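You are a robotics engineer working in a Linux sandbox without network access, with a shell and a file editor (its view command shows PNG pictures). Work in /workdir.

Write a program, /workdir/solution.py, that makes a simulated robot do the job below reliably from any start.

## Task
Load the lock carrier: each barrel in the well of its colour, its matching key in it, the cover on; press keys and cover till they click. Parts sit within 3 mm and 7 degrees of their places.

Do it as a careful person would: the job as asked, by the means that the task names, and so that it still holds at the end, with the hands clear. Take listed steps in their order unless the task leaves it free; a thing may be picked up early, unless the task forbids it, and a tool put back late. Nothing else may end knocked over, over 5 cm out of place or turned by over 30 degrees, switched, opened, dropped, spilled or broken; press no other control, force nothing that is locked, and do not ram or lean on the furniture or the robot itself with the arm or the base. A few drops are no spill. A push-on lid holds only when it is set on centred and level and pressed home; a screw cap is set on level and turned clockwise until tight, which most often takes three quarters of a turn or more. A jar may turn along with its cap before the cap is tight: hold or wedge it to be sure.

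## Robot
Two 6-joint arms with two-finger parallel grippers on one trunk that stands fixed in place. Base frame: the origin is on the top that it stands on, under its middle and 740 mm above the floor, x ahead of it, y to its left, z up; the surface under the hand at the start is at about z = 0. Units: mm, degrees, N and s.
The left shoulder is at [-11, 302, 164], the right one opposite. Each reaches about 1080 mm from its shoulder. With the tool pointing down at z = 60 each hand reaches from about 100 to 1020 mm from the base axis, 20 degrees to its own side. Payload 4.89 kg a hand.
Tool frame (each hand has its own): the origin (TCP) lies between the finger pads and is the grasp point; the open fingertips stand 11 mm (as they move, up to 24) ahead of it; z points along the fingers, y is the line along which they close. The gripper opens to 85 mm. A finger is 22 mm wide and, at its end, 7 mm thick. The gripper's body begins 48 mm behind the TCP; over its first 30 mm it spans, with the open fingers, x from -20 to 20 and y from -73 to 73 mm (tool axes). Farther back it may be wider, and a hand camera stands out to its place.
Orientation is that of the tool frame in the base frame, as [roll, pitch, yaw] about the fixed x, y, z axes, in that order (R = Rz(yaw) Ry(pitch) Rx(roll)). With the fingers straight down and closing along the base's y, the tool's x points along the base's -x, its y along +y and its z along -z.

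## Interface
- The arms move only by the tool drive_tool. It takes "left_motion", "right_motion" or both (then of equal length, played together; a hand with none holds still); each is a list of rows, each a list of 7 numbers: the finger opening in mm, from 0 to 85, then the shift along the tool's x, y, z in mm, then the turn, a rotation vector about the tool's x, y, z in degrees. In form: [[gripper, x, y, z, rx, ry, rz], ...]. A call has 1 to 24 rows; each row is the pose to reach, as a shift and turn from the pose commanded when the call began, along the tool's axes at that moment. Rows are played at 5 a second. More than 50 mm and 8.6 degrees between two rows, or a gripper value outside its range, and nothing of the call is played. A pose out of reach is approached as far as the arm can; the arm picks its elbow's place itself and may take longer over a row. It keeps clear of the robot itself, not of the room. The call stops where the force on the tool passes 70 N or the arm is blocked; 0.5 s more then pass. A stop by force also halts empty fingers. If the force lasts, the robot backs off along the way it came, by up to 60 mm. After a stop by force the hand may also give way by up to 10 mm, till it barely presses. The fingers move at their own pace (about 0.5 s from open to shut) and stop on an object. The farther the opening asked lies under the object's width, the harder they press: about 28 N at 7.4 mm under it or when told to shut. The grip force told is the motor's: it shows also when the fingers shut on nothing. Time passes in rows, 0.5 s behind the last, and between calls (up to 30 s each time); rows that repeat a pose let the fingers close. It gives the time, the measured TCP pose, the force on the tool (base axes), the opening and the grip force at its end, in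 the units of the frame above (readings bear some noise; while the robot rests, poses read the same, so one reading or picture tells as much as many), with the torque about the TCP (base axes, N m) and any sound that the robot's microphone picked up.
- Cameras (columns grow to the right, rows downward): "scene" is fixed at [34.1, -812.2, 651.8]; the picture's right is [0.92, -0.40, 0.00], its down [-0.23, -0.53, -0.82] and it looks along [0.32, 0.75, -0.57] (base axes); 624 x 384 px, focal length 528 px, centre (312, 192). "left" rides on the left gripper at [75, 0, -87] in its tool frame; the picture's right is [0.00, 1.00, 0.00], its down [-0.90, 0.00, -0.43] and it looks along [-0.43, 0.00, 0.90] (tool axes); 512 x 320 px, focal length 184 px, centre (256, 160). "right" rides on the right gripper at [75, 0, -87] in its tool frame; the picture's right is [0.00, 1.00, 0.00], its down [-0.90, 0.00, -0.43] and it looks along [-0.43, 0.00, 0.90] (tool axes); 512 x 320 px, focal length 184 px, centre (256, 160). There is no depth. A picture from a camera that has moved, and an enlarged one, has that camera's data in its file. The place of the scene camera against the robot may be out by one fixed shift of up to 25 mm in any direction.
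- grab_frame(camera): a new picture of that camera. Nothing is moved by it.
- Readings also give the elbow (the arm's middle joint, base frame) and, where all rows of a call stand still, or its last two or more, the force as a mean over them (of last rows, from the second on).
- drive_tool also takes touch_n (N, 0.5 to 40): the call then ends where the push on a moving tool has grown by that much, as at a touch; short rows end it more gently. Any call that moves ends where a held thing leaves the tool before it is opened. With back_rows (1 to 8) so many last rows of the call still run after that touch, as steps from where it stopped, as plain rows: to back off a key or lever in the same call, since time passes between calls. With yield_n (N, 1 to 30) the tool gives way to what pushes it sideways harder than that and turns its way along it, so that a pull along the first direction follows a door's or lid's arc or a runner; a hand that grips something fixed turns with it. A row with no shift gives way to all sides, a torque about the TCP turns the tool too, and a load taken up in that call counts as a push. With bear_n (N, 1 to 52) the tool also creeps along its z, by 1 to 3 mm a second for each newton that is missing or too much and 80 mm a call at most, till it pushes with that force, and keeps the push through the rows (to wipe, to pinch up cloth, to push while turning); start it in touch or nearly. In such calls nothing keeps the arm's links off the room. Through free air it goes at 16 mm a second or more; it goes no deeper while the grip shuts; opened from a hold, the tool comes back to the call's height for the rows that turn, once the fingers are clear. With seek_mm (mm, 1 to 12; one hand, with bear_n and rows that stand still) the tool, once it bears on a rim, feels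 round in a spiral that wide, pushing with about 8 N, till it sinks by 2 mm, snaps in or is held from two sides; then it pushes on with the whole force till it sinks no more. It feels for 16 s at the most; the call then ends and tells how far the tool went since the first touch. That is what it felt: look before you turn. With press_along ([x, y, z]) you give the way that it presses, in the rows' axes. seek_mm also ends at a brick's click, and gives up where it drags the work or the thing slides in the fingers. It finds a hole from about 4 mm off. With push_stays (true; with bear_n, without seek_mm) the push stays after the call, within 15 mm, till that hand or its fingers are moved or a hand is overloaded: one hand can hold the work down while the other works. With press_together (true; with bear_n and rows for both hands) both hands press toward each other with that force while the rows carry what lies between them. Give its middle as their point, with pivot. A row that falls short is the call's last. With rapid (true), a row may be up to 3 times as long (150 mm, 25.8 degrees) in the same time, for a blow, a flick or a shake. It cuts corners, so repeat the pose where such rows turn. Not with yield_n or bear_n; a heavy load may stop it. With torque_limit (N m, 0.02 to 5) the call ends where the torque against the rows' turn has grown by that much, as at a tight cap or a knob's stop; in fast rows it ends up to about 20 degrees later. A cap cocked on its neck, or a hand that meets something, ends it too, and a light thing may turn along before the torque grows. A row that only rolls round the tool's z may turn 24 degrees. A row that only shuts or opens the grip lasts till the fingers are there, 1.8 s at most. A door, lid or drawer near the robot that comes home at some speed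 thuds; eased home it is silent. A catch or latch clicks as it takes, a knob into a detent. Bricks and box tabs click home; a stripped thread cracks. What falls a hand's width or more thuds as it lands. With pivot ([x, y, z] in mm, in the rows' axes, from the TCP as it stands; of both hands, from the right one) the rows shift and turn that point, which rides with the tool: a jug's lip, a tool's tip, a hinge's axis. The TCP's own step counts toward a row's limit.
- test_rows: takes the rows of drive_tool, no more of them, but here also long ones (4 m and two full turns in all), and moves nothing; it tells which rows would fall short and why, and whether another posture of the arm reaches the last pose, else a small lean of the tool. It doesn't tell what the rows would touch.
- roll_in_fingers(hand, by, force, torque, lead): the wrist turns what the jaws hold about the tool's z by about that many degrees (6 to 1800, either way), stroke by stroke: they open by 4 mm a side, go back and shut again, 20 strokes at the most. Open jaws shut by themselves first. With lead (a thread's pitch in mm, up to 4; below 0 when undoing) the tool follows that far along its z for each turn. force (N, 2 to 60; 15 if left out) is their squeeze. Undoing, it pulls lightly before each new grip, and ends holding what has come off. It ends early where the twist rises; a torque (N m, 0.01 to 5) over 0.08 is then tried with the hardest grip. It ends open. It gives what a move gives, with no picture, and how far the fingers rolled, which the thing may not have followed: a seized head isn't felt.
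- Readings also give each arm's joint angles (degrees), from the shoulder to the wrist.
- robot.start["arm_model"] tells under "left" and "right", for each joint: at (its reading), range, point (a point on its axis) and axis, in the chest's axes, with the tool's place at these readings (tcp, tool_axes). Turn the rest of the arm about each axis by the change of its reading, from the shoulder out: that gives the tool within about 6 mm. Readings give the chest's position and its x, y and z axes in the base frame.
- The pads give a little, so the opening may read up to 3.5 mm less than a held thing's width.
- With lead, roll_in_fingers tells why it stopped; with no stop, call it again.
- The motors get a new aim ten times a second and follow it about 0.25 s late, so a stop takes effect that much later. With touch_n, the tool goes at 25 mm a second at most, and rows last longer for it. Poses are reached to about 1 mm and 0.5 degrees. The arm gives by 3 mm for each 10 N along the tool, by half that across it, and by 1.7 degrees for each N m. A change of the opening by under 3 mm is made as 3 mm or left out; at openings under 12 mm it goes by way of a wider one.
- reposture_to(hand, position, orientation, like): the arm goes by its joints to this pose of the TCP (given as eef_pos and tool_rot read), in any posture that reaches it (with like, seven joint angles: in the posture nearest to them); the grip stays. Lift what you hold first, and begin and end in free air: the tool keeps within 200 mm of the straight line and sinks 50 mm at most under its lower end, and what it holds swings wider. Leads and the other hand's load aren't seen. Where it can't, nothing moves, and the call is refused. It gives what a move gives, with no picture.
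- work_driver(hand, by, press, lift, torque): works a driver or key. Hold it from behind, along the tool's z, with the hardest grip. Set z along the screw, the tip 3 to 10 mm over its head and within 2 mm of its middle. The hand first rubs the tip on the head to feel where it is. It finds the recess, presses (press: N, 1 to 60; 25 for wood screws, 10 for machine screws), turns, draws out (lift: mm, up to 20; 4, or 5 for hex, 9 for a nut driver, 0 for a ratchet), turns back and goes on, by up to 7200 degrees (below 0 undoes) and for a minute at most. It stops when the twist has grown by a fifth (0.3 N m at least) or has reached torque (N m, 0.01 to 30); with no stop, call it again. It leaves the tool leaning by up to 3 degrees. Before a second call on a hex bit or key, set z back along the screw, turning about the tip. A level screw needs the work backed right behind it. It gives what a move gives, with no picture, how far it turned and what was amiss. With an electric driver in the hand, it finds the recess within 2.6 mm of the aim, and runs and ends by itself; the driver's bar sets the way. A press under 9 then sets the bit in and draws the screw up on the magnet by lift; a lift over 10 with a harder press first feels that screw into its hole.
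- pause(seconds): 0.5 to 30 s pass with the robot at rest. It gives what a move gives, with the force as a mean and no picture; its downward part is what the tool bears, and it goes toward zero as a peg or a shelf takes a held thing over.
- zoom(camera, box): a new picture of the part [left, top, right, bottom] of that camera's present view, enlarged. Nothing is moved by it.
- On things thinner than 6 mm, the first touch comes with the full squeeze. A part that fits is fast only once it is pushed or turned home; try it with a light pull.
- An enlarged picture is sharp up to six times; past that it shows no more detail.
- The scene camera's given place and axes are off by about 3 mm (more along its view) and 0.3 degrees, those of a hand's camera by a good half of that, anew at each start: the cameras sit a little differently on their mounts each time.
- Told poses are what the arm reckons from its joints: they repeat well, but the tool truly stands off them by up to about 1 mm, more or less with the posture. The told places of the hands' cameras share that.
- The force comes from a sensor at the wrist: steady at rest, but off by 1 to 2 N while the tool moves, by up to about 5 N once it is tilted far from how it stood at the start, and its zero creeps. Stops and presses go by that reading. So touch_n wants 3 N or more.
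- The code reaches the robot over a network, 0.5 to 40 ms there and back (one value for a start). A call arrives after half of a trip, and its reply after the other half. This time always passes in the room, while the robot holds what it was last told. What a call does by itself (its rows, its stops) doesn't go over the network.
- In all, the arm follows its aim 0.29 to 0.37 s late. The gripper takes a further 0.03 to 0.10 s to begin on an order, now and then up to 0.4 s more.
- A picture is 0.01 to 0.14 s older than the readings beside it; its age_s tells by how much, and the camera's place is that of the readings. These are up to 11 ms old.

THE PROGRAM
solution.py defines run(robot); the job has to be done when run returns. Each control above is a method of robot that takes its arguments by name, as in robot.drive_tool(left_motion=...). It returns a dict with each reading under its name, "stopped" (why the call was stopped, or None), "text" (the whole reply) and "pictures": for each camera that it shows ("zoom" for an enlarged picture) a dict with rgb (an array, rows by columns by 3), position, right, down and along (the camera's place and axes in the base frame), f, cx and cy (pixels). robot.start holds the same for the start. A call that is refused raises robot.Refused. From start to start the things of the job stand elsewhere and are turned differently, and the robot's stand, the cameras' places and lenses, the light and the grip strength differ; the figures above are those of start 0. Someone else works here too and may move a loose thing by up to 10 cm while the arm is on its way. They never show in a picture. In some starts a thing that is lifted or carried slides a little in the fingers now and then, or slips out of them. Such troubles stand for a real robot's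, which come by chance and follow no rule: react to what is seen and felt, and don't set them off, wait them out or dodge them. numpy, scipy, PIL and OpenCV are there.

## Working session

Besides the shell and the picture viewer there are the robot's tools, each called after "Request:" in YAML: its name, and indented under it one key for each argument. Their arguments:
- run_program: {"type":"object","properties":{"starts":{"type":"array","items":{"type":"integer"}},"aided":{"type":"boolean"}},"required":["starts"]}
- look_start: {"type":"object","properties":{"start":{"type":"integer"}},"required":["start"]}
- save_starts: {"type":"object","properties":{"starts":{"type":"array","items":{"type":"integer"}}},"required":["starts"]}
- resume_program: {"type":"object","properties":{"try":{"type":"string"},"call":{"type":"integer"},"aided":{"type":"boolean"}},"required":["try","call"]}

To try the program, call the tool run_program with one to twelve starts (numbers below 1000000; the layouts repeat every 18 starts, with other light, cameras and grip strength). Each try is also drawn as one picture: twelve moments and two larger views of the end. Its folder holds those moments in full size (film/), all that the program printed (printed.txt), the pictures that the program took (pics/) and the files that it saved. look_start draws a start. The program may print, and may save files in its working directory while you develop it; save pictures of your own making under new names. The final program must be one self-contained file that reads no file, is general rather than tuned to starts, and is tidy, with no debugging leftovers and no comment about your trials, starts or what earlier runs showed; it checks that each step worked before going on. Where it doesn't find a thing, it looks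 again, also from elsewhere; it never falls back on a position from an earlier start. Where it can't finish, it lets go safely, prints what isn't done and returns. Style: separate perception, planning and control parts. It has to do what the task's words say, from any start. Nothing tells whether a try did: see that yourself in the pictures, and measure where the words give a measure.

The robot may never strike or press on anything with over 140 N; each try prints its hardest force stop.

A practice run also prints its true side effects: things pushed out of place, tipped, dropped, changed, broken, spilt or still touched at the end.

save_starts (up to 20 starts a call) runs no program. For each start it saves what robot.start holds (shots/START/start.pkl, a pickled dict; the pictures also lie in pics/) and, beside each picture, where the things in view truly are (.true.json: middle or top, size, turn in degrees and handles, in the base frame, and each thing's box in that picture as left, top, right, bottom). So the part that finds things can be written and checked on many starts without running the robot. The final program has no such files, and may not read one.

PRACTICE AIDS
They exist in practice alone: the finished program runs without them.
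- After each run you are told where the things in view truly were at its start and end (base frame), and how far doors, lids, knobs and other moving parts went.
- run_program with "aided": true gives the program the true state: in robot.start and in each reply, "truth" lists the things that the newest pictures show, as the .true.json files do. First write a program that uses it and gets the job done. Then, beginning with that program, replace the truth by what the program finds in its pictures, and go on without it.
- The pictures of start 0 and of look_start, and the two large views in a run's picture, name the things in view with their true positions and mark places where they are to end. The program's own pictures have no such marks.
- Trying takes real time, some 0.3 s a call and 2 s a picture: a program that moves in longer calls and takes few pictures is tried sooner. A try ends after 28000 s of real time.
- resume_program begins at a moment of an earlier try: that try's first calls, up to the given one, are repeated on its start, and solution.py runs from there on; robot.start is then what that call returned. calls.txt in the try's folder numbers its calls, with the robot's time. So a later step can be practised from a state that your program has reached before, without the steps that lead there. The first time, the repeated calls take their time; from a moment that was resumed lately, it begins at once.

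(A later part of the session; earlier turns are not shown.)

```bash
cd /workdir; cat src/h_lookout.py; cat dev/hook.py; cat dev/build.sh
```

```text
# ======================================================================================
# Control: looking
# ======================================================================================

# Points of the table to look at from above, and the hand's heading there. The first three cover it.
STATIONS = [(340, -60, 0), (320, 190, 0), (320, -290, 0), (200, 100, 90), (200, -160, -90), (440, 300, 60),
            (440, -350, -60), (430, 0, 180), (280, 330, -60), (280, -380, 60), (300, 0, 90)]


class Lookout:
    """Takes the cameras to where they can see, and keeps the scene up to date."""

    def __init__(self, scene, crew):
        self.scene, self.crew = scene, crew

    def stand(self, hands, point, distance, slant, facing):
        """Bring the camera of one of the hands over a point. Gives that hand, or None."""
        for hand in hands:
            for tool in self.crew.planner.viewpoints(hand, point, distance, slant, facing)[:3]:
                with contextlib.suppress(Trouble):
                    self.crew.travel(hand, tool, hand.opening if hand.load else 85)
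                    return hand
        return None

    def overlook(self, x, y, facing):
        """Look down on a stretch of the table and see to the large things. Gives the hand that looks, or None."""
        scene, hand = self.scene, self.stand(self.crew.by_readiness(), (x, y, 0), 450, 9.5, facing)
        if hand is not None:
            wide = hand.overview(balance=True)
            self.review(wide)
            self.find_carrier(hand, wide)
            if scene.leaflet is None:
                scene.leaflet = search_leaflet(wide)
            if scene.board is None and scene.carrier is not None and hand.eye.calibrated:
                scene.board = search_board(wide, scene.carrier)
        return hand

    def visit(self, x, y, facing):
        """Search a stretch of the table for whatever is missing or unsure."""
        hand = self.overlook(x, y, facing)
        for side in (1, -1) if hand else ():
            self.identify(hand, hand.view((x, y, 0) + side * 105 * unit(hand.tool[:3, 0] * (1, 1, 0)), 290), SURE_FIT)

    def survey(self):
        """Find the carrier and all the things."""
        for station in STATIONS:
            hand = self.overlook(*station)
            if self.scene.carrier is not None:
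                break
        else:
            raise Trouble("the carrier is nowhere to be seen")
        self.calibrate(hand)
        for k, station in enumerate(STATIONS):
            if k < 3 or any(thing.pose is None for thing in self.scene.things):
                self.visit(*station)

    def find(self, thing, near):
        """Find a thing again that was last seen near a point."""
        if np.linalg.norm((near - self.scene.seats(thing)[0, :3, 3])[:2]) < 100 and self.look_at_seat(thing):
            return
        nearby = [(*near[:2], facing) for facing in (0, 100, -100)]
        for station in nearby + STATIONS:
            self.visit(*station)
            if thing.merit > SURE_FIT:
                return
        if thing.pose is None and not self.look_at_seat(thing):
            raise Trouble("it is nowhere to be seen")

    def look_at_seat(self, thing):
        """Whether a thing is seen in its seat from either long side of the carrier."""
        for turn in (0, 180):
            seat = self.scene.seats(thing)[0]
            point = carry(seat, thing.kind.anchor)
            hand = self.stand(self.crew.by_readiness(), point, 210, 40, heading(seat[:3, 1]) + turn)
            if hand is not None:
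                with contextlib.suppress(Trouble):
                    self.follow_carrier(hand, seat[:3, 3])
                    if self.in_seat(hand, thing):
                        return True
        return False

    def find_carrier(self, hand, wide):
        """Search a wide view for the carrier, unless it is where it was."""
        scene = self.scene
        if scene.carrier is not None:
            area, share = paint_share(wide, CARRIER, "label", scene.carrier)
            if area < 1500 or share > 0.35:
                return
        rough = search_carrier(wide, scene.others())
        if rough is not None:
            close = hand.view(rough[:3, 3], 330)
            carrier = search_carrier(close, scene.others())
            wells = carrier is not None and (scene.wells or read_wells(close, carrier))
            if wells:
                scene.move_carrier(carrier)
                scene.wells = wells

    def review(self, wide):
        """Forget what a wide view shows to have been moved."""
        scene = self.scene
        for thing in scene.things:
            if thing.pose is not None and not thing.seated and is_gone(wide, thing, scene):
                thing.forget()
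        if scene.leaflet is not None and leaflet_shows(wide, scene.leaflet) is False:
            moved = search_leaflet(wide)
            scene.leaflet = scene.leaflet if moved is None else moved
        if scene.board is not None:
            area, share = paint_share(wide, BOARD, "dark", scene.board)
            moved = search_board(wide, scene.carrier) if area > 15000 and share < 0.7 else None
            if moved is not None and paint_share(wide, BOARD, "dark", moved)[1] > share + 0.12:
                scene.board = moved

    def identify(self, hand, view, enough):
        """Look closely at each unexplained patch that has the colour of a thing whose fit isn't good enough."""
        for colour in ("maroon", *COLOURS):
            things = [thing for thing in self.scene.things if thing.colour == colour and not thing.seated and thing is not hand.load]
            view.blank(colour, self.scene.fixtures(colour))
            for pixel in view.blobs(colour, 35, *things[0].kind.patch)[:10] if things else []:
                if any(thing.merit < enough for thing in things) and not self.scene.explains(view, pixel, colour, enough):
                    thing, fit = self.examine(hand, things, view.meet(pixel, 35))
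                    if fit.merit > max(FAIR_FIT, thing.merit):
                        self.scene.place(thing, fit)

    def examine(self, hand, things, point):
        """Which of some things of one colour fits best about a point, and that fit."""
        kind, colour = things[0].kind, things[0].colour
        view = hand.view(point, kind.search_span)
        view.blank(colour, self.scene.fixtures(colour))
        pixels = [pixel for pixel in view.blobs(colour, point[2], *kind.patch)
                  if np.linalg.norm(view.meet(pixel, point[2]) - point) < 0.25 * kind.search_span][:3]
        return max(((thing, recognise(view, thing, pixels, self.scene)) for thing in things), key=lambda pair: pair[1].merit)

    def inspect(self, hand, thing):
        """From just above a thing: measure it, and see that its neighbours are where they were."""
        point = carry(thing.pose, thing.kind.anchor)
        wide = hand.overview()
        self.review(wide)
        self.find_carrier(hand, wide)
        self.identify(hand, wide, FAIR_FIT)
        point = point if thing.pose is None else carry(thing.pose, thing.kind.anchor)
        fit = self.examine(hand, [thing], point)[1]
        if fit.merit < FAIR_FIT:
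            thing.forget()
            raise Trouble("it is no longer where it was")
        self.scene.place(thing, fit)

    def calibrate(self, hand):
        """Learn how a camera sits on its mount from three views of the carrier."""
        scene = self.scene
        for turn in (0, 25, -25):
            if hand.eye.calibrated:
                return
            views = []
            for facing in (-80, 0, 80):
                if self.stand([hand], scene.carrier[:3, 3], 270, 15, facing + turn):
                    if not views:
                        self.find_carrier(hand, hand.overview(balance=True))
                    views.append(hand.view(scene.carrier[:3, 3], 240))
            if len(views) > 1:
                error, carrier, mismatch = calibrate(views, scene.carrier, scene.others())
                if mismatch < 0.35:
                    hand.eye.error, hand.eye.calibrated = error, True
                    scene.move_carrier(on_floor(carrier))

    @staticmethod
    def in_hand(hand):
        """Measure how the load lies in the fingers. Where it is hard to see, the grasp itself has to tell."""
        thing = hand.load
        view = hand.view(carry(hand.tool @ hand.gripped, thing.kind.held_point), thing.kind.held_span)
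        fit, slid = fit_held(view, thing, hand.gripped)
        hand.held = inverse(view.tool) @ fit.pose if fit.merit > FAIR_FIT else hand.gripped
        if slid and fit.merit > FINE_FIT:
            hand.gripped = hand.held

    def follow_carrier(self, hand, point):
        """Measure the carrier round a point, and search for it if it is not where it was."""
        scene, view = self.scene, hand.view(point, 130)
        others = scene.others(hand.load) + ([(hand.load.shape, hand.tool @ hand.held)] if hand.load else [])
        carrier = follow_carrier(view, scene.carrier, others)
        if carrier is None:
            carrier = search_carrier(hand.overview(), others)
        for facing in (0, 60, -60):
            if carrier is None and self.stand([hand], scene.carrier[:3, 3], 400, 0, facing):
                carrier = search_carrier(hand.view(scene.carrier[:3, 3], 420), scene.others(hand.load))
        if carrier is None:
            raise Trouble("the carrier is no longer where it was")
        scene.move_carrier(carrier)

    def in_seat(self, hand, thing):
        """Whether a thing is seen in its seat from where the hand is."""
        view = hand.view(carry(self.scene.seats(thing)[0], thing.kind.anchor), thing.kind.held_span)
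        fit = fit_seated(view, thing, self.scene)
        self.scene.place(thing, fit)
        if fit.merit < (FAIR_FIT if thing.clicked else SEATED_FIT) or not self.scene.sits(thing, ENTERED):
            thing.forget()
        return thing.pose is not None


# ---- development logging ----
import time as _time, pickle as _pickle, traceback as _tb
_LOG = []; _S = dict(calls=0, t=0, truth={}, cpu=_time.process_time())
def _log(*a):
    _LOG.append('[%d t%.0f] ' % (_S['calls'], _S['t']) + ' '.join(str(x) for x in a))
    with open('log.txt', 'a') as f: f.write(_LOG[-1] + '\n')
def _r(v, n=1): return np.round(np.asarray(v, float), n).tolist()
def _d(shape, pose): return 'None' if pose is None else '%s yaw %.0f lean %.0f' % (_r(carry(pose, shape.middle)), heading(pose[:3, 0]), lean(pose))
def _wrap(cls, name, after):
    f = getattr(cls, name)
    def g(self, *a, **k):
        pre = getattr(self, 'aim', None); t0 = _time.process_time()
        r = f(self, *a, **k); _S['dt'] = _time.process_time() - t0; _S['pre'] = pre; after(self, r, *a, **k); return r
    setattr(cls, name, g)
def _mv(m): return 'None' if m is None else '%s cost %.1f w %.0f home %s tilt-in-thing %.0f goal %s tool lean %.0f' % (m.hand.side, m.cost, m.width, m.home, 180 - lean(m.grasp), _r(m.goal[:3, 3], 0), 180 - lean(m.goal @ m.grasp))
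_wrap(Planner, 'plan', lambda s, r, th: _log('plan', th.name, _mv(r), 'cpu %.1f' % _S['dt']))
_wrap(Planner, 'onward', lambda s, r, h, m: _log('  onward', _mv(r)))
_wrap(Scene, 'place', lambda s, r, th, fit: _log('  place', th.name, '%.2f' % fit.merit, _d(th.shape, fit.pose),
      'seat', _r(offset(s.seat_near(th, fit.pose), fit.pose)) if apart(s.seat_near(th, fit.pose), fit.pose)[0] < 20 else '-'))
_wrap(Lookout, 'examine', lambda s, r, h, ths, p: r[1].merit < SURE_FIT and _log('  weak', r[0].name, '%.2f' % r[1].merit, _r(p, 0)))
_wrap(Lookout, 'visit', lambda s, r, *a, **k: _log('visited', a, 'board', _d(BOARD, s.scene.board), 'leaflet', None if s.scene.leaflet is None else _r(s.scene.leaflet[:2, 3], 0), 'missing', [t.name for t in s.scene.things if t.pose is None]))
_wrap(Hand, 'feel', lambda s, r, goal: _log('  feel', r, 'off', _r(s.tool[:3, 3] - goal[:3, 3]), 'rot', _r(offset(goal, s.tool)[3:]), 'f', _S['force'][s.side], 'w', s.width, 'clicks', s.clicks))
_wrap(Hand, 'press', lambda s, r, f, **k: _log('  press', f, k, 'moved', _r(s.tool[:3, 3] - _S['pre'][:3, 3]), 'f', _S['force'][s.side], 'clicks', s.clicks))
_wrap(Hand, 'grip', lambda s, r, o: _log('  grip', o, 'w', s.width, 'moved', _r(s.tool[:3, 3] - _S['pre'][:3, 3]), 'f', _S['force'][s.side]))
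_mc = Scene.move_carrier
def _move(s, p):
    if s.carrier is None or apart(s.carrier, p)[0] > 0.8: _log('  carrier', _d(CARRIER, p), '' if s.carrier is None else _r(offset(s.carrier, p)[[0, 1, 5]]))
    _mc(s, p)
Scene.move_carrier = _move
_fh = fit_held
def fit_held(view, thing, held):
    r = _fh(view, thing, held); pv = shift(0, 0, 15)
    _log('  held', thing.name, '%.2f' % r[0].merit, 'SLID' if r[1] else '', _r(offset(pv, inverse(view.tool) @ r[0].pose @ inverse(held) @ pv))); return r
_fc = follow_carrier
def follow_carrier(view, guess, others):
    r = _fc(view, guess, others)
    if r is None: _log('  follow_carrier failed')
    return r
_cal = calibrate
def calibrate(*a):
    r = _cal(*a); _log('  calibrate', len(a[0]), _r(r[0], 2), '%.2f' % r[2]); return r
_ig = is_gone
def is_gone(view, thing, scene):
    r = _ig(view, thing, scene)
    if r: _log('  GONE', thing.name, _r(own_areas(view, thing.shape, thing.colour, thing.pose), 0))
    return r
_ti = Trouble.__init__
def _tinit(s, m): _log('TROUBLE', m); _ti(s, m)
Trouble.__init__ = _tinit
def _dump(job, name):
    sc = job.scene
    _pickle.dump(dict(carrier=sc.carrier, wells=sc.wells, board=sc.board, leaflet=sc.leaflet, sockets=sc.sockets, poses=[t.pose for t in sc.things],
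                      eyes=[(h.eye.error, h.eye.cast) for h in job.crew.hands]), open(name, 'wb'))
_wrap(Lookout, 'survey', lambda s, r: _dump(s, 'scene.pkl'))
_REC = []
_vi = View.__init__
def _vinit(s, eye, picture, opening):
    _vi(s, eye, picture, opening)
    s.rec = dict(n=_S.get('pics', 0) - 1, meta={k: v for k, v in picture.items() if k != 'rgb'}, opening=opening, eye=dict(eye.__dict__), truth=_S['truth'], call=_S['calls'])
View.__init__ = _vinit
def _state(sc): return dict(carrier=sc.carrier, wells=sc.wells, board=sc.board, leaflet=sc.leaflet, sockets=dict(sc.sockets), poses=[t.pose for t in sc.things], seated=[t.seated for t in sc.things], merits=[t.merit for t in sc.things])
_ji = Job.__init__
def _jinit(s, robot): _ji(s, robot); _S['scene'] = s.scene
Job.__init__ = _jinit
def _true(view, thing):
    name = {'barrel': '%s lock barrel', 'key': '%s door key', 'cover': 'clear carrier cover%.0s'}[thing.kind.name] % thing.colour
    tr = view.rec['truth']; tr = tr if isinstance(tr, list) else list(tr.values()) if tr else []
    return next((t for t in tr if isinstance(t, dict) and t.get('name') == name), None)
def _record(name):
    f = globals()[name]
    def g(view, thing, *a, **k):
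        if _S.get('depth'): return f(view, thing, *a, **k)
        _S['depth'] = 1
        try: r = f(view, thing, *a, **k)
        finally: _S['depth'] = 0
        t = _true(view, thing); out = r; r = r[0] if name == 'fit_held' else r
        _REC.append(dict(what=name, view=view.rec, thing=_S['scene'].things.index(thing), arg=None if name == 'fit_seated' else a[0], fit=tuple(r), state=_state(_S['scene']), true=t))
        if t and r.pose is not None and r.merit > 0.25 and (name != 'recognise' or np.abs(carry(r.pose, thing.shape.middle) - t['centre']).max() < 60): _log('     ', name, 'error', _r(carry(r.pose, thing.shape.middle) - t['centre']), 'lean %.0f/%s' % (lean(r.pose), t.get('tilt')))
        return out
    globals()[name] = g
for _n in ('fit_held', 'recognise', 'fit_seated'): _record(_n)
_print = print
def print(*a):
    import sys
    e = sys.exc_info()[1]
    if e is not None and not isinstance(e, Trouble): _log('EXCEPTION', _tb.format_exc())
    _print(*a)
_run = run
def run(robot):
    class Spy:
        def __getattr__(s, n):
            f = getattr(robot, n)
            if not callable(f) or n == 'Refused': return f
            def g(**k):
                _S['calls'] += 1
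                r = f(**k); _S['t'] = r.get('t', _S['t'])
                _S['pics'] = _S.get('pics', 0) + len(r.get('pictures') or {})
                if 'left_force' in r: _S['force'] = {k: r.get(k + '_force') for k in ('left', 'right')}
                if r.get('truth'): _S['truth'] = r['truth']
                if r.get('stopped') and 'as much as was asked' not in r['stopped']: _log('  STOPPED', r['stopped'][:150])
                if n == 'test_rows' and 'fall short' in r['text']: _log('  test_rows', r['text'][:170])
                if r.get('heard'): _log('  heard', r['heard'])
                return r
            return g
    try: _run(Spy())
    except Exception: _log(_tb.format_exc()); raise
    finally: _pickle.dump(_REC, open('rec.pkl', 'wb'))
    print('calls', _S['calls'], 'cpu %.0f' % (_time.process_time() - _S['cpu']))
cd /workdir; cat src/[a-z]_*.py > solution.py; for f in "$@"; do cat dev/$f.py >> solution.py; done; python -c "import solution" && wc -l solution.py
```

```bash
cd /workdir; cat src/d_things.py
```

```text
# ======================================================================================
# Perception: the things and where they are
# ======================================================================================

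# How a kind of thing can rest, a point in its coloured part, the area (mm2) that this part can show,
# how many mm of picture it takes to find the thing, and where and how widely to look at it in the fingers.
Kind = namedtuple("Kind", "name shape rests anchor patch search_span held_point held_span")
Fit = namedtuple("Fit", "merit pose")

BARRELS = Kind("barrel", BARREL, [BARREL.resting(turn) for turn in (
    np.eye(4), spin(X, 90) @ spin(Z, BARREL_ROLL), spin(X, 90) @ spin(Z, -BARREL_ROLL), spin(X, -90), spin(X, 90),
    spin(X, 180))], (0, 0, 35), (25, 1800), 110, (0, 0, 24), 70)
KEYS = Kind("key", KEY, [KEY.resting(spin(Y, 90))], (0, 0, 14), (25, 1800), 110, (0, 0, 5), 60)
COVERS = Kind("cover", COVER, [COVER.resting(turn) for turn in (np.eye(4), spin(X, 90))], (0, 0, 84), (250, 3500), 330, (0, 0, 84), 110)

KEY_IN_BOARD = shift(0, 0, KEY_SHOULDER)
ANY_TURNS = np.array([frame(rotation=turn) for turn in Rotation.random(2000, random_state=0).as_matrix()])
FAIR_FIT, SURE_FIT, SEATED_FIT, FINE_FIT = 0.27, 0.45, 0.55, 0.65
# How high over its seat a thing can be and yet have entered it.
ENTERED = 11.0

# How far off a first guess is likely to be, along and about the axes of the base, the seat or the tool.
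RESTING_SPREAD = (4, 4, 0.15, 0.2, 0.2, 8)
TUMBLED_SPREAD = (2, 2, 0.7, 6, 6, 6)
SEATED_SPREAD = (0.7, 0.7, 1.5, 0.5, 0.5, 2)
HELD_SPREAD = (0.3, 0.4, 0.4, 0.4, 0.5, 1.5)
SLID_SPREAD = (0.5, 0.4, 1, 0.5, 3, 3)


class Thing:
    """A part that goes into the carrier. Its pose is None while its place is not known."""

    def __init__(self, kind, colour):
        self.kind, self.shape, self.colour = kind, kind.shape, colour
        self.name = "cover" if kind is COVERS else f"{colour} {kind.name}"
        self.pose, self.merit = None, 0.0
        self.seated, self.clicked, self.pushes = False, False, 0

    def forget(self):
        self.pose, self.merit = None, 0.0

    def distance(self, point, pose):
        """How far the thing would be from a point if it were at a pose."""
        return np.linalg.norm(carry(pose, self.shape.skin) - point, axis=1).min()


def in_socket(thing, pose):
    """Whether a pose is that of a key which stands in the keys' block."""
    return thing.kind is KEYS and lean(pose) < 3 and abs(pose[2, 3] - KEY_SHOULDER) < 1.5


def blocks_of(things):
    return [block.moved(pose) for shape, pose in things for block in shape.blocks]


def surface(solids, points, margin=0.0):
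    """The height of the table, or of solids on it that are grown by a margin, under points."""
    heights, slack = np.zeros(points.shape[:-1]), 1.5 * abs(margin)
    for solid in solids:
        near = ((points[..., :2] > solid.low[:2] - slack) & (points[..., :2] < solid.high[:2] + slack)).all(-1)
        heights[near] = np.maximum(heights[near], solid.top(points[near], margin))
    return heights


class Scene:
    """What is known of the table."""

    def __init__(self):
        self.carrier = self.wells = self.board = self.leaflet = None
        self.sockets = {}
        self.things = [Thing(kind, colour) for kind in (BARRELS, KEYS) for colour in COLOURS] + [Thing(COVERS, "maroon")]

    def seats(self, thing):
        """The poses in which a thing is home."""
        if thing.kind is COVERS:
            seat = raised(self.carrier, PLATE_TOP)
        else:
            above_barrel = (KEYWAY_Y, PLATE_TOP + BARREL_HEIGHT) if thing.kind is KEYS else (0, PLATE_TOP)
            seat = self.carrier @ shift(self.wells[thing.colour], *above_barrel)
        return np.array([seat] if thing.kind is BARRELS else [seat, seat @ spin(Z, 180)])

    def move_carrier(self, pose):
        for thing in self.things:
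            if thing.seated:
                thing.pose = pose @ inverse(self.carrier) @ thing.pose
        self.carrier = pose

    def place(self, thing, fit):
        thing.merit, thing.pose = fit
        if in_socket(thing, fit.pose):
            self._note_socket(thing, raised(on_floor(fit.pose), KEY_SHOULDER))

    def _note_socket(self, key, socket):
        """Keep a key's socket. If that was surely elsewhere before, the whole block has been moved."""
        before = self.sockets.get(key.colour)
        if before is not None and key.merit > SURE_FIT:
            socket = min(socket, socket @ spin(Z, 180), key=lambda option: apart(option, before)[1])
            if 8 < apart(socket, before)[0] < 130:
                self.sockets = {colour: socket @ inverse(before) @ pose for colour, pose in self.sockets.items()}
                for other in self.things:
                    if other is not key and other.pose is not None and in_socket(other, other.pose):
                        other.pose = socket @ inverse(before) @ other.pose
        if key.merit > SURE_FIT or before is None:
            self.sockets[key.colour] = socket

    def seat_near(self, thing, pose):
        """The seat that is nearest to a pose."""
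        return min(self.seats(thing), key=lambda seat: apart(seat, pose)[1])

    def sits(self, thing, rise):
        """Whether a thing is in its seat, or no more than so much above it."""
        step = offset(self.seat_near(thing, thing.pose), thing.pose)
        return np.hypot(*step[:2]) < 3 and -3 < step[2] < rise and np.linalg.norm(step[3:]) < 7

    def supports(self):
        """The shapes and poses of what things can rest on, apart from the table."""
        supports = [(CARRIER, self.carrier), (BOARD, self.board)] + [(KEY_SOCKET, pose) for pose in self.sockets.values()]
        return [(shape, pose) for shape, pose in supports if pose is not None]

    def others(self, thing=None):
        """The shapes and poses of the other things."""
        others = [(other.shape, other.pose) for other in self.things if other is not thing] + [(LEAFLET, self.leaflet)]
        return [(shape, pose) for shape, pose in others if pose is not None]

    def screens(self, thing, pose):
        """The shapes and poses of what can hide a thing at a pose."""
        socket = [(KEY_SOCKET, raised(on_floor(pose), KEY_SHOULDER))] if in_socket(thing, pose) else []
        return self.others(thing) + [(shape, raised(place, -2.0)) for shape, place in self.supports() + socket]

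    def solids(self, thing=None):
        """Everything that is in the way, apart from one thing."""
        return blocks_of(self.supports() + self.others(thing))

    def ground(self, points, margin=0.0):
        """The height of the table or of the supports, grown by a margin, under points."""
        return surface(blocks_of(self.supports()), points, margin).round()

    def bears(self, shape, poses):
        """Which poses have their foot on the surface that is there, give or take some mm sideways."""
        points = carry(poses, shape.probes)
        feet = points[..., 2].min(1)
        unsure = (self.board is None) & (np.abs(feet - BOARD_TOP) < 1)
        return unsure | np.any([np.abs(self.ground(points, margin).max(1) - feet) < 2.5 for margin in (-14, -4, 4)], axis=0)

    def admits(self, thing, pose):
        """Whether a thing can be at a pose without reaching into what it rests on or beside."""
        solids = blocks_of([support for support in self.supports() if support[0] is not KEY_SOCKET or not in_socket(thing, pose)])
        return all(solid.distance(carry(pose, thing.shape.probes)).min() > -2.5 for solid in solids)

    def explains(self, view, pixel, colour, enough):
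        """Whether a pixel of a colour shows something that is known well enough."""
        known = [(thing.shape, thing.pose) for thing in self.things if thing.pose is not None
                 and (thing.seated or thing.merit >= enough if thing.colour == colour else not thing.seated)]
        return view.hidden(view.meet([pixel], 0.0), known + ([] if self.leaflet is None else [(LEAFLET, self.leaflet)]), 3.0)[0]

    def fixtures(self, colour):
        """The corners of what has a colour on the carrier: its labels, its lettering and the things that are home."""
        if colour not in self.wells:
            return []
        bodies = [at_height(*label) for label in well_labels(self.wells[colour])]
        bodies += [grid((-105, 105), [-24], (PLATE_TOP + 4, CARRIER_TOP - 4))] if colour == "white" else []
        return [carry(self.carrier, corners) for corners in bodies] + [
            carry(thing.pose, solid.corners) for thing in self.things if thing.seated and thing.colour == colour
            for solid in thing.shape.solids if solid.paint == "own"]


def refit(view, thing, guess, spread, others=(), pivot=None, alone=True):
    """The fit of a thing near a guess. Its merit, from 0 to 1, goes by the thing's colour and by its edges.

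    Where the thing is alone, more of its colour round about counts against the fit.
    """
    pose, support = measure(view, thing.shape, guess, spread, pivot, others=others)
    shown, right, around = own_areas(view, thing.shape, thing.colour, pose)
    return Fit(right / max(shown + alone * max(around - right, 0), 60.0) * (0.2 + 0.8 * support), pose)


def best_fit(view, thing, fits):
    """The fit that is good in itself and explains much of the picture."""
    if not fits:
        return Fit(0.0, None)
    scores = paint_score(view, thing.shape, thing.colour, np.array([fit.pose for fit in fits]))
    return fits[np.argmax([fit.merit * max(score, 1.0) for fit, score in zip(fits, scores)])]


def fit_resting(view, thing, pixels, scene):
    """The best fit of a thing that rests on level ground with its coloured part at one of the pixels."""
    shape, kind = thing.shape, thing.kind
    rests = [raised(rest, height) for rest in kind.rests for height in (0, BOARD_TOP, PLATE_TOP, KEY_SHOULDER, CARRIER_TOP)]
    guesses = np.concatenate([guesses_at(view, pixel, kind.anchor, rests, 20) for pixel in pixels])
    guesses = [guesses[scene.bears(shape, guesses)]]
    guesses += [guesses_at(view, pixel, kind.anchor, [KEY_IN_BOARD], 20) for pixel in pixels if kind is KEYS]
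    guesses = np.concatenate(guesses)
    spread = (6, 6, 0, 0, 0, 6) if kind is COVERS else (3, 3, 0, 0, 0, 9)
    poses = best_guesses(view, shape, thing.colour, guesses, 7, spread)[:2 if kind is COVERS else 4] if len(guesses) else []
    poses = [improve(view, shape, thing.colour, pose, (1, 1, 0, 0, 0, 3), count=None) for pose in poses]
    fits = [refit(view, thing, pose, RESTING_SPREAD, scene.screens(thing, pose)) for pose in [*poses, thing.pose] if pose is not None]
    return best_fit(view, thing, [fit for fit in fits if scene.admits(thing, fit.pose)])


def settle(view, thing, poses, solids):
    """Poses slid along their lines of sight till they touch what is under them."""
    poses, anchors = poses.copy(), carry(poses, [thing.kind.anchor])[:, 0]
    rays = unit(view.position - anchors)
    for share in (1.0, 0.7, 0.5, 0.0):
        points = carry(poses, thing.shape.probes)
        sunk = (surface(solids, points, -1.0) - points[..., 2]).max(1, keepdims=True)
        poses[:, :3, 3] += sunk * (share * rays / np.maximum(rays[:, 2:], 0.3) if share else Z)
    return poses


def is_propped(shape, pose, solids):
    """Whether a pose is borne by the table and the solids widely enough not to topple."""
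    points = carry(pose, shape.points)
    feet = points[np.min([points[:, 2], *(solid.distance(points) for solid in solids)], axis=0) < 3.0, :2].astype(np.float32)
    return (len(feet) > 2 and np.hypot(*np.ptp(feet, axis=0)) > 12
            and cv2.pointPolygonTest(cv2.convexHull(feet), carry(pose, shape.middle)[:2].tolist(), True) > -5)


def fit_tumbled(view, thing, pixels, scene):
    """The best fit of a thing that lies anyhow, as after a fall, with its coloured part at the first pixel."""
    shape, colour, solids = thing.shape, thing.colour, scene.solids(thing)
    guesses = ANY_TURNS.copy()
    guesses[:, :3, 3] = view.meet(pixels[0], 30.0) - carry(guesses, [thing.kind.anchor])[:, 0]
    poses = best_guesses(view, shape, colour, settle(view, thing, guesses, solids), 6, (2, 2, 0, 9, 9, 9))[:4]
    poses = [improve(view, shape, colour, pose, (1, 1, 0, 4, 4, 4), count=1500) for pose in settle(view, thing, poses, solids)]
    fits = [refit(view, thing, pose, TUMBLED_SPREAD, scene.screens(thing, pose)) for pose in settle(view, thing, np.array(poses), solids)]
    return best_fit(view, thing, [fit for fit in fits if is_propped(shape, fit.pose, solids)])


def recognise(view, thing, pixels, scene):
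    """The best fit of a thing whose coloured part is at one of the pixels. Level rests go first."""
    if not pixels:
        return Fit(0.0, None)
    resting = fit_resting(view, thing, pixels, scene)
    if resting.merit > FINE_FIT:
        return resting
    merit, pose = fit_tumbled(view, thing, pixels, scene)
    return Fit(merit - 0.1, pose) if merit - 0.1 > resting.merit else resting


def fit_seated(view, thing, scene):
    """The best fit of a thing in its seat, be it home or not."""
    seat = scene.seats(thing)[0]
    fits = [refit(view, thing, raised(seat, rise), SEATED_SPREAD, scene.screens(thing, seat), seat, False) for rise in (0, 4.5, 9)]
    return max(fits, key=lambda fit: fit.merit - 0.01 * abs(fit.pose[2, 3] - seat[2, 3]))


def fit_held(view, thing, held):
    """The fit of a thing between the fingers, and whether it has slid from where it was held.

    It is taken to have slid down or swung between the pads only if that fits clearly better.
    """
    guess, pivot = view.tool @ held, view.tool @ shift(0, 0, 15)
    still = refit(view, thing, guess, HELD_SPREAD, pivot=pivot, alone=False)
    if still.merit > FINE_FIT:
        return still, False
    down = unit(-view.tool[2, :3] * (1, 0, 1))
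    steps = np.array([np.r_[far * down, 0, swing, twist] for far, swing, twist
                      in grid(np.arange(0, 13, 1.5), range(-90, 91, 5), (-12, 0, 12))])
    guesses = np.array([pivot @ nudge(step) @ inverse(pivot) @ guess for step in steps])
    likely = np.exp(-((steps / (40, 1, 40, 1, 120, 80)) ** 2).sum(1))
    best = np.argsort(-paint_score(view, thing.shape, thing.colour, guesses, 700) * likely)[:6]
    fits = [refit(view, thing, guesses[k], SLID_SPREAD, pivot=pivot, alone=False) for k in best]
    slid = best_fit(view, thing, [Fit(merit - apart(pose, guess)[1] / 200, pose) for merit, pose in fits])
    return (slid, True) if slid.merit > max(1.15 * still.merit + 0.05, 0.4) else (still, False)


def is_gone(view, thing, scene):
    """Whether a view shows that a thing is not where it was."""
    anchor = carry(thing.pose, [thing.kind.anchor])
    shown, _, around = own_areas(view, thing.shape, thing.colour, thing.pose)
    return (shown * view.scale(anchor[0]) ** 2 > 90 and around < 0.2 * shown
            and not view.hidden(anchor, scene.others(thing), 4.0)[0])


def search_carrier(view, others=()):
    """The carrier's pose in a view that shows most of it, or None."""
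    guesses = [guesses_at(view, pixel, (x, y, z), [np.eye(4)], 6)
               for colour in COLOURS[:5] for pixel in view.blobs(colour, CARRIER_TOP, 60, 700)[:4]
               for x in WELL_X for y, z in ((21, CARRIER_TOP), (-36, PLATE_TOP))]
    if not guesses:
        return None
    guesses = np.concatenate(guesses)
    best = guesses[np.argsort(-paint_score(view, CARRIER, None, guesses, 700))[:4]]
    trials = np.array([improve(view, CARRIER, None, pose @ turn, (4, 4, 0, 0, 0, 3), count=2000)
                       for pose in best for turn in (np.eye(4), spin(Z, 180))])
    return follow_carrier(view, trials[paint_score(view, CARRIER, None, trials).argmax()], others)


def follow_carrier(view, guess, others):
    """The carrier's exact pose if it is within a few mm of the guess, or None."""
    spread = (5, 5, 0.5, 0.1, 0.1, 3) if view.eye.calibrated else (5, 5, 3, 0.4, 0.4, 3)
    pose, support = measure(view, CARRIER, guess, spread, expected=on_floor(guess), reaches=(2.5, 1.2, 0.6), others=others)
    return on_floor(pose) if support > 0.55 else None


def read_wells(view, carrier):
    """The x of each colour's well in the carrier's frame, from the marks beside the wells, or None."""
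    likeness = []
    for x in WELL_X:
        rows, columns, seen = view.lookup(carry(carrier, grid(x + np.arange(-9, 10, 3), (-21, 21), [CARRIER_TOP])))
        likeness.append([view.paint(colour)[rows, columns][seen].sum() / max(seen.sum(), 4) for colour in COLOURS])
    wells = np.argmax(likeness, axis=0)
    if len(set(wells)) < len(COLOURS) or np.max(likeness, axis=0).min() < 0.3:
        return None
    return dict(zip(COLOURS, WELL_X[wells]))


def search_board(view, carrier):
    """The pose of the barrels' board in a wide view, or None."""
    places = grid(np.arange(160, 500, 25), np.arange(-400, 401, 25), [0])
    guesses = spread_out(places[np.linalg.norm(places - carrier[:3, 3], axis=1) > 130], range(0, 180, 15))
    pose = best_guesses(view, BOARD, None, guesses, 2, (10, 10, 0, 0, 0, 6))[0]
    pose = measure(view, BOARD, pose, (9, 9, 1, 0.2, 0.2, 4), reaches=(6, 3))[0]
    area, share = paint_share(view, BOARD, "dark", pose)
    return on_floor(pose) if area > 20000 and share > 0.6 else None


def leaflet_shows(view, pose):
    """Whether the leaflet's foot is seen at a pose; None where too little of that is in view."""
    (area, printed), (_, bare) = (paint_share(view, LEAFLET_FOOT, paint, pose) for paint in ("print", "table"))
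    return None if area < 4000 else printed > 0.72 and bare > 0.6


def search_leaflet(view):
    """The leaflet's pose in a wide view, or None."""
    guesses = spread_out(grid(np.arange(340, 620, 14), np.arange(-360, 300, 40), [0]), range(-42, 43, 7))
    pose = best_guesses(view, LEAFLET_FOOT, None, guesses, 3, (6, 25, 0, 0, 0, 3), count=900)[0]
    slid = np.array([pose @ shift(0, y, 0) for y in range(-240, 241, 8)])
    pose = improve(view, LEAFLET_FOOT, None, slid[paint_score(view, LEAFLET_FOOT, None, slid).argmax()],
                   (2, 6, 0, 0, 0, 1), count=None)
    return on_floor(pose) if leaflet_shows(view, pose) else None
```

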